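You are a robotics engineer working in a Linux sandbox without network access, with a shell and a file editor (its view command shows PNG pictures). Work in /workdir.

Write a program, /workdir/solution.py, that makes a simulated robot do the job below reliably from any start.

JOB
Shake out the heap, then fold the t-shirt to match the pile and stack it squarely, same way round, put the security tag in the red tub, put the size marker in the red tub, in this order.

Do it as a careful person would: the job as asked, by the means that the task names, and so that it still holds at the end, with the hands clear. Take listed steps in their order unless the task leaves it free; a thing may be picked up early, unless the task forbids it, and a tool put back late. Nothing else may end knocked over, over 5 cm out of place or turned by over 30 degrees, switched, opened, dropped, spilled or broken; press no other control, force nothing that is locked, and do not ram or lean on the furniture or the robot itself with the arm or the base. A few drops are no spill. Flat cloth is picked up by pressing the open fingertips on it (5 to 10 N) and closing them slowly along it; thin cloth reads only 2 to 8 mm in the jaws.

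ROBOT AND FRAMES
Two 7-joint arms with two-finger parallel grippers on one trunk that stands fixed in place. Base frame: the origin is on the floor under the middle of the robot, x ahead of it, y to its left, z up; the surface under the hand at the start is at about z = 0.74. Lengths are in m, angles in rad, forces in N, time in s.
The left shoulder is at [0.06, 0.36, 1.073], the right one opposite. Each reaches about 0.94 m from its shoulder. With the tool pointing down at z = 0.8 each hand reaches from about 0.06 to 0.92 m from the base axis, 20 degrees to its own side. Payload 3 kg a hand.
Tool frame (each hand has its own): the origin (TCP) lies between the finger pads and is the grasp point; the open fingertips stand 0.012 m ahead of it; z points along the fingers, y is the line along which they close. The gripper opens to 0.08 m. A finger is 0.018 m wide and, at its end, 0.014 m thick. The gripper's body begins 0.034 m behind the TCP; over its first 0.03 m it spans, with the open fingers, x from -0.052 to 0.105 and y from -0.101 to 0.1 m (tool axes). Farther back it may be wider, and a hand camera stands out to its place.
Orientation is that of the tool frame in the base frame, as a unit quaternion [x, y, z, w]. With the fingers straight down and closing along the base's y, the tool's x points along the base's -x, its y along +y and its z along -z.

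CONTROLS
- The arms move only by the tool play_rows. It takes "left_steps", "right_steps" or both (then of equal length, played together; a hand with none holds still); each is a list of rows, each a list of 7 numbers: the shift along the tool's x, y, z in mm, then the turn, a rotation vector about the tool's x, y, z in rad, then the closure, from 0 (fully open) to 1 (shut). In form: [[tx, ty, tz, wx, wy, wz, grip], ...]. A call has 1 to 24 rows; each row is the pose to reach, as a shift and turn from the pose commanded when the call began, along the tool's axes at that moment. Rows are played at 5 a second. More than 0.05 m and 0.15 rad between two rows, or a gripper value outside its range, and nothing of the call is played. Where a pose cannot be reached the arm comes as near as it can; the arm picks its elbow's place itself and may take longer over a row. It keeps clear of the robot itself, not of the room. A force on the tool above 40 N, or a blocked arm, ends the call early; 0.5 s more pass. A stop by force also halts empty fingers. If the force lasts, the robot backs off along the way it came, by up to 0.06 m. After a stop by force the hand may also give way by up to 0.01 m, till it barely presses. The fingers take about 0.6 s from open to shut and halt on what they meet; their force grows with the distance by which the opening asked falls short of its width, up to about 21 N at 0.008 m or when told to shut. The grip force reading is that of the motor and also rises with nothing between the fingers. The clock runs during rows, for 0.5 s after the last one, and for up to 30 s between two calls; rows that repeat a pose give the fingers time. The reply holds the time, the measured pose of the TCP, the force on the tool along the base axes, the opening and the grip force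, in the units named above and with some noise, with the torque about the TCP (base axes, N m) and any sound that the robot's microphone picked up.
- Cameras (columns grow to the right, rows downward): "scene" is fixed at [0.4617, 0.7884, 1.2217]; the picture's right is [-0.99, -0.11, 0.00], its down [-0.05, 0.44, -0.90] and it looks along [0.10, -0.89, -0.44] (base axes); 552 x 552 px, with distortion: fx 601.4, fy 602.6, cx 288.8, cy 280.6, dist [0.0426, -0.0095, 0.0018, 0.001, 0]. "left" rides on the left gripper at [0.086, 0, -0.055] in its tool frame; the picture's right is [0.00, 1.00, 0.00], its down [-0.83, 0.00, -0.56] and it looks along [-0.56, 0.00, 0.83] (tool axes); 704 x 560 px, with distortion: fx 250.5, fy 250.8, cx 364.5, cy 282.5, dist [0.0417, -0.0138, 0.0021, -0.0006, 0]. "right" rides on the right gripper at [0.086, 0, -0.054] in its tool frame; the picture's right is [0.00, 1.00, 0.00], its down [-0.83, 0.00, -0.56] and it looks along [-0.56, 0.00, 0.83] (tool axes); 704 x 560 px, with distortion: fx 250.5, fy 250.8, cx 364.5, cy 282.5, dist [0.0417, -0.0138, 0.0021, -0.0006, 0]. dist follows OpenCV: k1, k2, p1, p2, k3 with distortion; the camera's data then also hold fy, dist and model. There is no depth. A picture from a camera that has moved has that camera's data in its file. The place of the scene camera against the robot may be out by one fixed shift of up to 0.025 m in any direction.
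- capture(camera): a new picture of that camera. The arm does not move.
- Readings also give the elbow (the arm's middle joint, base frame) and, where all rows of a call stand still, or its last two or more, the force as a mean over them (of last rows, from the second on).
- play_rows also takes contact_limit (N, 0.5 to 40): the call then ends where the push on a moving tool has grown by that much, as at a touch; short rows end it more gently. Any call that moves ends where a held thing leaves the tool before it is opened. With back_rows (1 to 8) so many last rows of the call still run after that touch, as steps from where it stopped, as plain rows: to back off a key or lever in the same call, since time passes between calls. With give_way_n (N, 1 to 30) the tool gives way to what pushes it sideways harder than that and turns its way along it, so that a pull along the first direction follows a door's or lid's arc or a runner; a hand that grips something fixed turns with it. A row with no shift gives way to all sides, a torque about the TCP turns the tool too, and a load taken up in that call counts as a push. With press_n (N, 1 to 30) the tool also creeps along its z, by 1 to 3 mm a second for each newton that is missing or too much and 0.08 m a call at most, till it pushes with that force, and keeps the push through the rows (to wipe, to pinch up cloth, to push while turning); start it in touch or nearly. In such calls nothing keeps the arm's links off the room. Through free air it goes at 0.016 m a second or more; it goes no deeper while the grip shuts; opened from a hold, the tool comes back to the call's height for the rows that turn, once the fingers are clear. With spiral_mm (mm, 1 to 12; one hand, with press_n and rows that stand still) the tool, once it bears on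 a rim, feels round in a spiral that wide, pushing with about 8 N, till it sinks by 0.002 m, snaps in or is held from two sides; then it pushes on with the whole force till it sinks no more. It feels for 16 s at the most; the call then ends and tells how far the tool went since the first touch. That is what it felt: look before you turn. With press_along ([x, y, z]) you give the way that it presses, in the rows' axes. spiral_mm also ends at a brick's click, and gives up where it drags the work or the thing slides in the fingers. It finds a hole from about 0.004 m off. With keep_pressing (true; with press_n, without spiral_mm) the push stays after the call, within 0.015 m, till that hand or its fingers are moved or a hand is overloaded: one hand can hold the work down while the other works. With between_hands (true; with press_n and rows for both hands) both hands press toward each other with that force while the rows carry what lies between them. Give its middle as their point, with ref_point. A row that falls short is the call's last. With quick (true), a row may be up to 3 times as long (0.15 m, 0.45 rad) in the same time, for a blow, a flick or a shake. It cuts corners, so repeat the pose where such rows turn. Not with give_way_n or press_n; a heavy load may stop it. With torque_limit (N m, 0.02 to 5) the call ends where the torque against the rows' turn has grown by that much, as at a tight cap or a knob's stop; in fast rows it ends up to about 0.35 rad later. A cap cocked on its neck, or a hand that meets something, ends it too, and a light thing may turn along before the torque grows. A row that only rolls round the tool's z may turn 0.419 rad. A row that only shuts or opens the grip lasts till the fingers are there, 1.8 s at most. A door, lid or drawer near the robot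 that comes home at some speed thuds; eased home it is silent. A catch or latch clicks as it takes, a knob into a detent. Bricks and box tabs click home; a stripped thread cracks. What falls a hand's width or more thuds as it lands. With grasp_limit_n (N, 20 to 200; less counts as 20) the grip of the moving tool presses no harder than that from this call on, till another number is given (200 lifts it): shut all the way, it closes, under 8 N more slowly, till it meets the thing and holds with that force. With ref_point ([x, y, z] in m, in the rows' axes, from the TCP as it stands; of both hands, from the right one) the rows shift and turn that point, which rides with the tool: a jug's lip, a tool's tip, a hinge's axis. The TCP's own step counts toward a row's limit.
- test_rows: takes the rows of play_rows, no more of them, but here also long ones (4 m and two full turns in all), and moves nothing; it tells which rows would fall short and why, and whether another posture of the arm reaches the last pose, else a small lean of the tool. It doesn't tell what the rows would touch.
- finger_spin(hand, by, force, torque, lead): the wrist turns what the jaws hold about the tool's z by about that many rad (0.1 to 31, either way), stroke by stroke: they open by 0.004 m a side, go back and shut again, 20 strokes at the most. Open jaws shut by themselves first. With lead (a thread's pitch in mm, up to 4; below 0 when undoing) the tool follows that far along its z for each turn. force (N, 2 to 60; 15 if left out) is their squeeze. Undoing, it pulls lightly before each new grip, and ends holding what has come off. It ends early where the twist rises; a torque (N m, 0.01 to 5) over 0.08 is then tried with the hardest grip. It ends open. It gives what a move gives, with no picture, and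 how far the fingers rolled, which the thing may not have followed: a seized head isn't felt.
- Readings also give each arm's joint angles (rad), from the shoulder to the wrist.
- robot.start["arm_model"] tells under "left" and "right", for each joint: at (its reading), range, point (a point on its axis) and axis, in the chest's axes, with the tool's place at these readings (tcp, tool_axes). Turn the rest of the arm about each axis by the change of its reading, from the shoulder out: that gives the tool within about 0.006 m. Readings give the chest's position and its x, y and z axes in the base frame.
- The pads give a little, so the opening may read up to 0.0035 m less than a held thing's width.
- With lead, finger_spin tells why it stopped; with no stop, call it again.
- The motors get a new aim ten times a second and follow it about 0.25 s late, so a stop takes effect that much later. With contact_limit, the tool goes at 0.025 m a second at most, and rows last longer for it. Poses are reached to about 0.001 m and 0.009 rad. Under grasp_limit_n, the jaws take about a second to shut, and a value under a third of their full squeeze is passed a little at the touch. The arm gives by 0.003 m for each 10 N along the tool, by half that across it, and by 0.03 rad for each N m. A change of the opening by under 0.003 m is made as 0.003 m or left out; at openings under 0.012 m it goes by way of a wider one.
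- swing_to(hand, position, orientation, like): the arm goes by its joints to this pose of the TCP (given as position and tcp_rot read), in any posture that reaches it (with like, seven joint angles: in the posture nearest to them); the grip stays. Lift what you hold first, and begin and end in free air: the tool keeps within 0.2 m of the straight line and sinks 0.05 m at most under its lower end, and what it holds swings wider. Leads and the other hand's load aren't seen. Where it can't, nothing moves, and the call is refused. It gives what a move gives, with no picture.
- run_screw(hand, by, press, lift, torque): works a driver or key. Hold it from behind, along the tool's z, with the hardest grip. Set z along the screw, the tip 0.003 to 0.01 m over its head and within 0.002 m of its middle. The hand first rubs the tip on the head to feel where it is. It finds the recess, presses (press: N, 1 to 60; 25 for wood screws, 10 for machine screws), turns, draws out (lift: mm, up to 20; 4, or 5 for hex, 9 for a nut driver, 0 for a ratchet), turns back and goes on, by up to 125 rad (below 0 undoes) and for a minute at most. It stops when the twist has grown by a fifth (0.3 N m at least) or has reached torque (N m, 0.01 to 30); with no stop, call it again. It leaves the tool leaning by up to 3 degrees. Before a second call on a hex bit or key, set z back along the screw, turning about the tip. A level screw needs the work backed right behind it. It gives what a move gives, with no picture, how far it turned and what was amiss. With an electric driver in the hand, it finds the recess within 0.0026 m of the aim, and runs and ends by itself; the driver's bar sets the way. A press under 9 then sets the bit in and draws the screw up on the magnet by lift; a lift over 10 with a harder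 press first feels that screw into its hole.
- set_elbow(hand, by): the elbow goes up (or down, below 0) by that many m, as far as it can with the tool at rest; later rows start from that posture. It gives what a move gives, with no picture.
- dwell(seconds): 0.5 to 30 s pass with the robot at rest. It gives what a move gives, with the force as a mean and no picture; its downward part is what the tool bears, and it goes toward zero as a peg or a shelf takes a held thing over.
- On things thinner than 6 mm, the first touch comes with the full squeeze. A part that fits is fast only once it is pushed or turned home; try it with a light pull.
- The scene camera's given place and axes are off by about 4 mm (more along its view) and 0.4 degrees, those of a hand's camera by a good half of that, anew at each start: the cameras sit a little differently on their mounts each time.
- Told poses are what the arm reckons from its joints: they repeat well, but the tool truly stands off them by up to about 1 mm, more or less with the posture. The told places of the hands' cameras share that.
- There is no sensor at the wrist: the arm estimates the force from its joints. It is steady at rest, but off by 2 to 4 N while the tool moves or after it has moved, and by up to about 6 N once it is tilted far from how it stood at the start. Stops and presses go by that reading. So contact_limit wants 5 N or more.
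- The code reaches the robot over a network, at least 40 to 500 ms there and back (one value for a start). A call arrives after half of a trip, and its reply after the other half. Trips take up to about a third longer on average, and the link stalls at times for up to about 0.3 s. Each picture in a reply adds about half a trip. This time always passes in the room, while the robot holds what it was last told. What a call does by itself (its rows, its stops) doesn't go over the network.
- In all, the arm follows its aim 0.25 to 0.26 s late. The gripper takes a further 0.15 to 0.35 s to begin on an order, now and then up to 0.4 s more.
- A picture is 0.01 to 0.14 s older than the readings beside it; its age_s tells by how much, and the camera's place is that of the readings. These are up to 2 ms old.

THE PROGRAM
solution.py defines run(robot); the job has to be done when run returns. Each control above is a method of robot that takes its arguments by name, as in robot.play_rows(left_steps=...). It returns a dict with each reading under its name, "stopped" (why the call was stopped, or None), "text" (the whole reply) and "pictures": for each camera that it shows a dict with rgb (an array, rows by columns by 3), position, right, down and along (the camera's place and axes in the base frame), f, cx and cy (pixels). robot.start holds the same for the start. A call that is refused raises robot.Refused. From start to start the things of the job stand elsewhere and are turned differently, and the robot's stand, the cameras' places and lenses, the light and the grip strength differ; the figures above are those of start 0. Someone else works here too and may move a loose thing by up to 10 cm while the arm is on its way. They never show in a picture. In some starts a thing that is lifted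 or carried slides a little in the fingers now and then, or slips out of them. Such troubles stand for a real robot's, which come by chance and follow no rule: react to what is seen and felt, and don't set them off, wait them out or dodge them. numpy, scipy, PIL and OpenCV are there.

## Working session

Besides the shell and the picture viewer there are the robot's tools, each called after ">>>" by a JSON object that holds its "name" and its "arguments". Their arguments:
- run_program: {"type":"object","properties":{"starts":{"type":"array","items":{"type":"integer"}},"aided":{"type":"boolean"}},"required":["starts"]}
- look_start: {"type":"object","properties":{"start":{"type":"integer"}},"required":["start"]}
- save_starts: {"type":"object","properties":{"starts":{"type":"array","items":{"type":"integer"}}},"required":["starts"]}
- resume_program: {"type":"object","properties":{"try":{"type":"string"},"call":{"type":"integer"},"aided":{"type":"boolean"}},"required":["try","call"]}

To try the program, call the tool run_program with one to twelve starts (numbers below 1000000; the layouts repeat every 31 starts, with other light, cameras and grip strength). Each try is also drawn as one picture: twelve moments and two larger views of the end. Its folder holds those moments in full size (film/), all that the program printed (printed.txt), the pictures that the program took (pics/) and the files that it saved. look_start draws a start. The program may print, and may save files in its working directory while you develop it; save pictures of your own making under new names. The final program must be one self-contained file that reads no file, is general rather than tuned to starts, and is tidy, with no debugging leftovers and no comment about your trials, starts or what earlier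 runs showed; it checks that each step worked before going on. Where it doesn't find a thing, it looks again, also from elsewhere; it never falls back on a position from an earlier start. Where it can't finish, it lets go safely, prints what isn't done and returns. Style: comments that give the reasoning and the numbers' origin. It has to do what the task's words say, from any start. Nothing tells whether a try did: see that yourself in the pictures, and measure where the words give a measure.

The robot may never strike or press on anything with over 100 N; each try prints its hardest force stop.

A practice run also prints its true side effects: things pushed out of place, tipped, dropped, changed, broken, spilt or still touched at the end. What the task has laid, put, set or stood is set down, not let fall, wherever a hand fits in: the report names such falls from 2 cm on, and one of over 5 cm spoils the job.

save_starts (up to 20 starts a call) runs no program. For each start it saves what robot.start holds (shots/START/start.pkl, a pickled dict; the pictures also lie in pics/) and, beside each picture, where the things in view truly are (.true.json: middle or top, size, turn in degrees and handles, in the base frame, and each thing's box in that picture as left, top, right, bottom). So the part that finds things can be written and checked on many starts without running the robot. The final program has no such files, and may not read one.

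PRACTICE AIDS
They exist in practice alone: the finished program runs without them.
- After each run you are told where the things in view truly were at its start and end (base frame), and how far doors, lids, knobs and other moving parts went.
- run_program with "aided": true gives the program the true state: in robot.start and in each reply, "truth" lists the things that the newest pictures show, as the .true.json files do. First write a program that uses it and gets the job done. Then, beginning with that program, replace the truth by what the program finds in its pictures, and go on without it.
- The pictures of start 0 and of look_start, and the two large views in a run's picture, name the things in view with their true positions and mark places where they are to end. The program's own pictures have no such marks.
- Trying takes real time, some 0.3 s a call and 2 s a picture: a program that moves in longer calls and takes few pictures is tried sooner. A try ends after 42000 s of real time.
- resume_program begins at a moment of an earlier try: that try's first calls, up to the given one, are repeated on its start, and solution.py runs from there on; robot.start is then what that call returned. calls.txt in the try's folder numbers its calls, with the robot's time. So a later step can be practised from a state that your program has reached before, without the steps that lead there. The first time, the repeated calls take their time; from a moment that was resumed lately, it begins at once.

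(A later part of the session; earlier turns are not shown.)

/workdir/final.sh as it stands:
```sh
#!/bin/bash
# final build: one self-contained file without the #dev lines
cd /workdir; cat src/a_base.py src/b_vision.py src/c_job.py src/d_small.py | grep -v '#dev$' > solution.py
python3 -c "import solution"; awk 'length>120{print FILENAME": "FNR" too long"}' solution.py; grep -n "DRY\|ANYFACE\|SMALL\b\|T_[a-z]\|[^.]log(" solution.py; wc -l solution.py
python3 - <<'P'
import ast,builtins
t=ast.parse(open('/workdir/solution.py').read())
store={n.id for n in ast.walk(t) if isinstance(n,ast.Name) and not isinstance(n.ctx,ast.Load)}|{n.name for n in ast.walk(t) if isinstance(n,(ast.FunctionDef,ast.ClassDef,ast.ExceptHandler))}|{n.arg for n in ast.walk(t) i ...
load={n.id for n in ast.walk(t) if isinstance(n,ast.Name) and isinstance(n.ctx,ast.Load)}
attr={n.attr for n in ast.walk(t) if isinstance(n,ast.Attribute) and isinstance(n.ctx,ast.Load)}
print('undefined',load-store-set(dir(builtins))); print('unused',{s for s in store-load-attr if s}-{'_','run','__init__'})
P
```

```bash
cd /workdir; ./final.sh; cmp solution.py dev/final_073.py && echo "final in place"; grep -n -i "guard\|truth\|open(\|#dev\|import time" solution.py; sed -n 1,18p solution.py; sed -n '/^def fold_and_stack/,/Beginning again because {trouble}/p' solution.py
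```

```text
1507 solution.py
undefined set()
unused set()
final in place
"""Shake out a t-shirt, fold it like those on the pile, stack it, then put tag and size marker in the red tub.

1. Lift the heap, shake it, and work from corner to corner till each hand holds a sleeve. Laid down so, the
   shirt shows a straight hem.
2. Take the hem by its corners and lay the shirt out flat. It has to lie on its front; if it doesn't, begin
   again from the other sleeve. Fold the hem up to the neck, then fold both sides in.
3. Slide this packet till its shoulders overhang the table, take them by their faces and drape the packet onto
   the pile. That turns it front up, with the collar at the far end like the pile's. A poor stack is done again.
4. Set the tag, then the marker, down in the tub, and see that they lie there.

Everything is found with the hand cameras, whose places are known best. Lengths are in m and angles in rad, in
the base frame; "near" and "far" are as seen from the robot.
"""
from itertools import product

import cv2
import numpy as np
from scipy.spatial.transform import Rotation
def fold_and_stack(table):
    """Steps 1 to 3. After a mishap or a poor stack, shake the shirt out again, for up to an hour in all."""
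    table.park_right()
    table.locate_pile()
    if not collar_in_place(table, PILE_TOP):
        print("The pile shows no collar at its far end, so the shirt may not come to lie the same way round.")
    table.locate_edge()
    carried = False  # whether the shirt has been carried over the pile, so that it may lie there
    for attempt in range(1, ATTEMPTS + 1):
        try:
            if attempt == 1:
                shake_out_heap(table)
            else:
                table.withdraw()
                if carried and not lies_beside_pile(table):
                    take_off_pile(table)
                    table.locate_pile()
                table.pinch_outline(lambda cloth: cloth.best(0.3 * cloth.outline[:, 0] - cloth.cover))
                take_far_end(table)
            carried = False
            fold(table)
            table.locate_pile()
            packet = Packet(table)
            packet.slide_to_edge()
            packet.take()
            carried = True
            packet.drape()
            packet.smooth_collar()
            trouble = stack_flaw(table)
        except Mishap as mishap:
            if attempt == ATTEMPTS or table.arms.state["time"] > 3000:  # an attempt takes up to 600 s
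                raise
            print(f"Beginning again because {mishap}.")
            continue
        if trouble is None:
            return
        # A poor stack is better than a heap, so it is taken apart only while two more attempts are left.
        if attempt > ATTEMPTS - 2 or table.arms.state["time"] > 2400:
            print(f"Not done as asked: {trouble}.")
            return
        print(f"Beginning again because {trouble}.")
```

```bash
cd /workdir; cmp solution.py dev/final_073.py && python3 -c "import solution; print('final in place', callable(solution.run))"; grep -c -i "guard\|truth\|#dev" solution.py; for d in runs/072_start*; do echo "$(basename $d): $(tr '\n' ' ' < $d/printed.txt)"; done
```

```text
final in place True
0
072_start466: Beginning again because a sleeve did not fold in. Beginning again because the shirt does not lie squarely on the pile. UNFINISHED: ended by the practice time guard. 
072_start467: Beginning again because the shirt is not in the right hand. Beginning again because the shirt does not lie squarely on the pile. UNFINISHED: ended by the practice time guard. 
072_start468: 
072_start469: 
072_start470: Beginning again because the shirt does not lie squarely on the pile. Beginning again because the shirt is not folded to the pile's shape. UNFINISHED: ended by the practice time guard. 
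072_start471: 
072_start472: 
072_start473: Beginning again because the hem does not lie free. Beginning again because the shirt does not lie squarely on the pile. UNFINISHED: ended by the practice time guard. 
072_start474: Beginning again because the shirt does not lie squarely on the pile. UNFINISHED: ended by the practice time guard. 
072_start475: 
072_start476: Beginning again because the shirt does not lie squarely on the pile. Beginning again because the shirt does not lie squarely on the pile. UNFINISHED: ended by the practice time guard. 
072_start477: 
```

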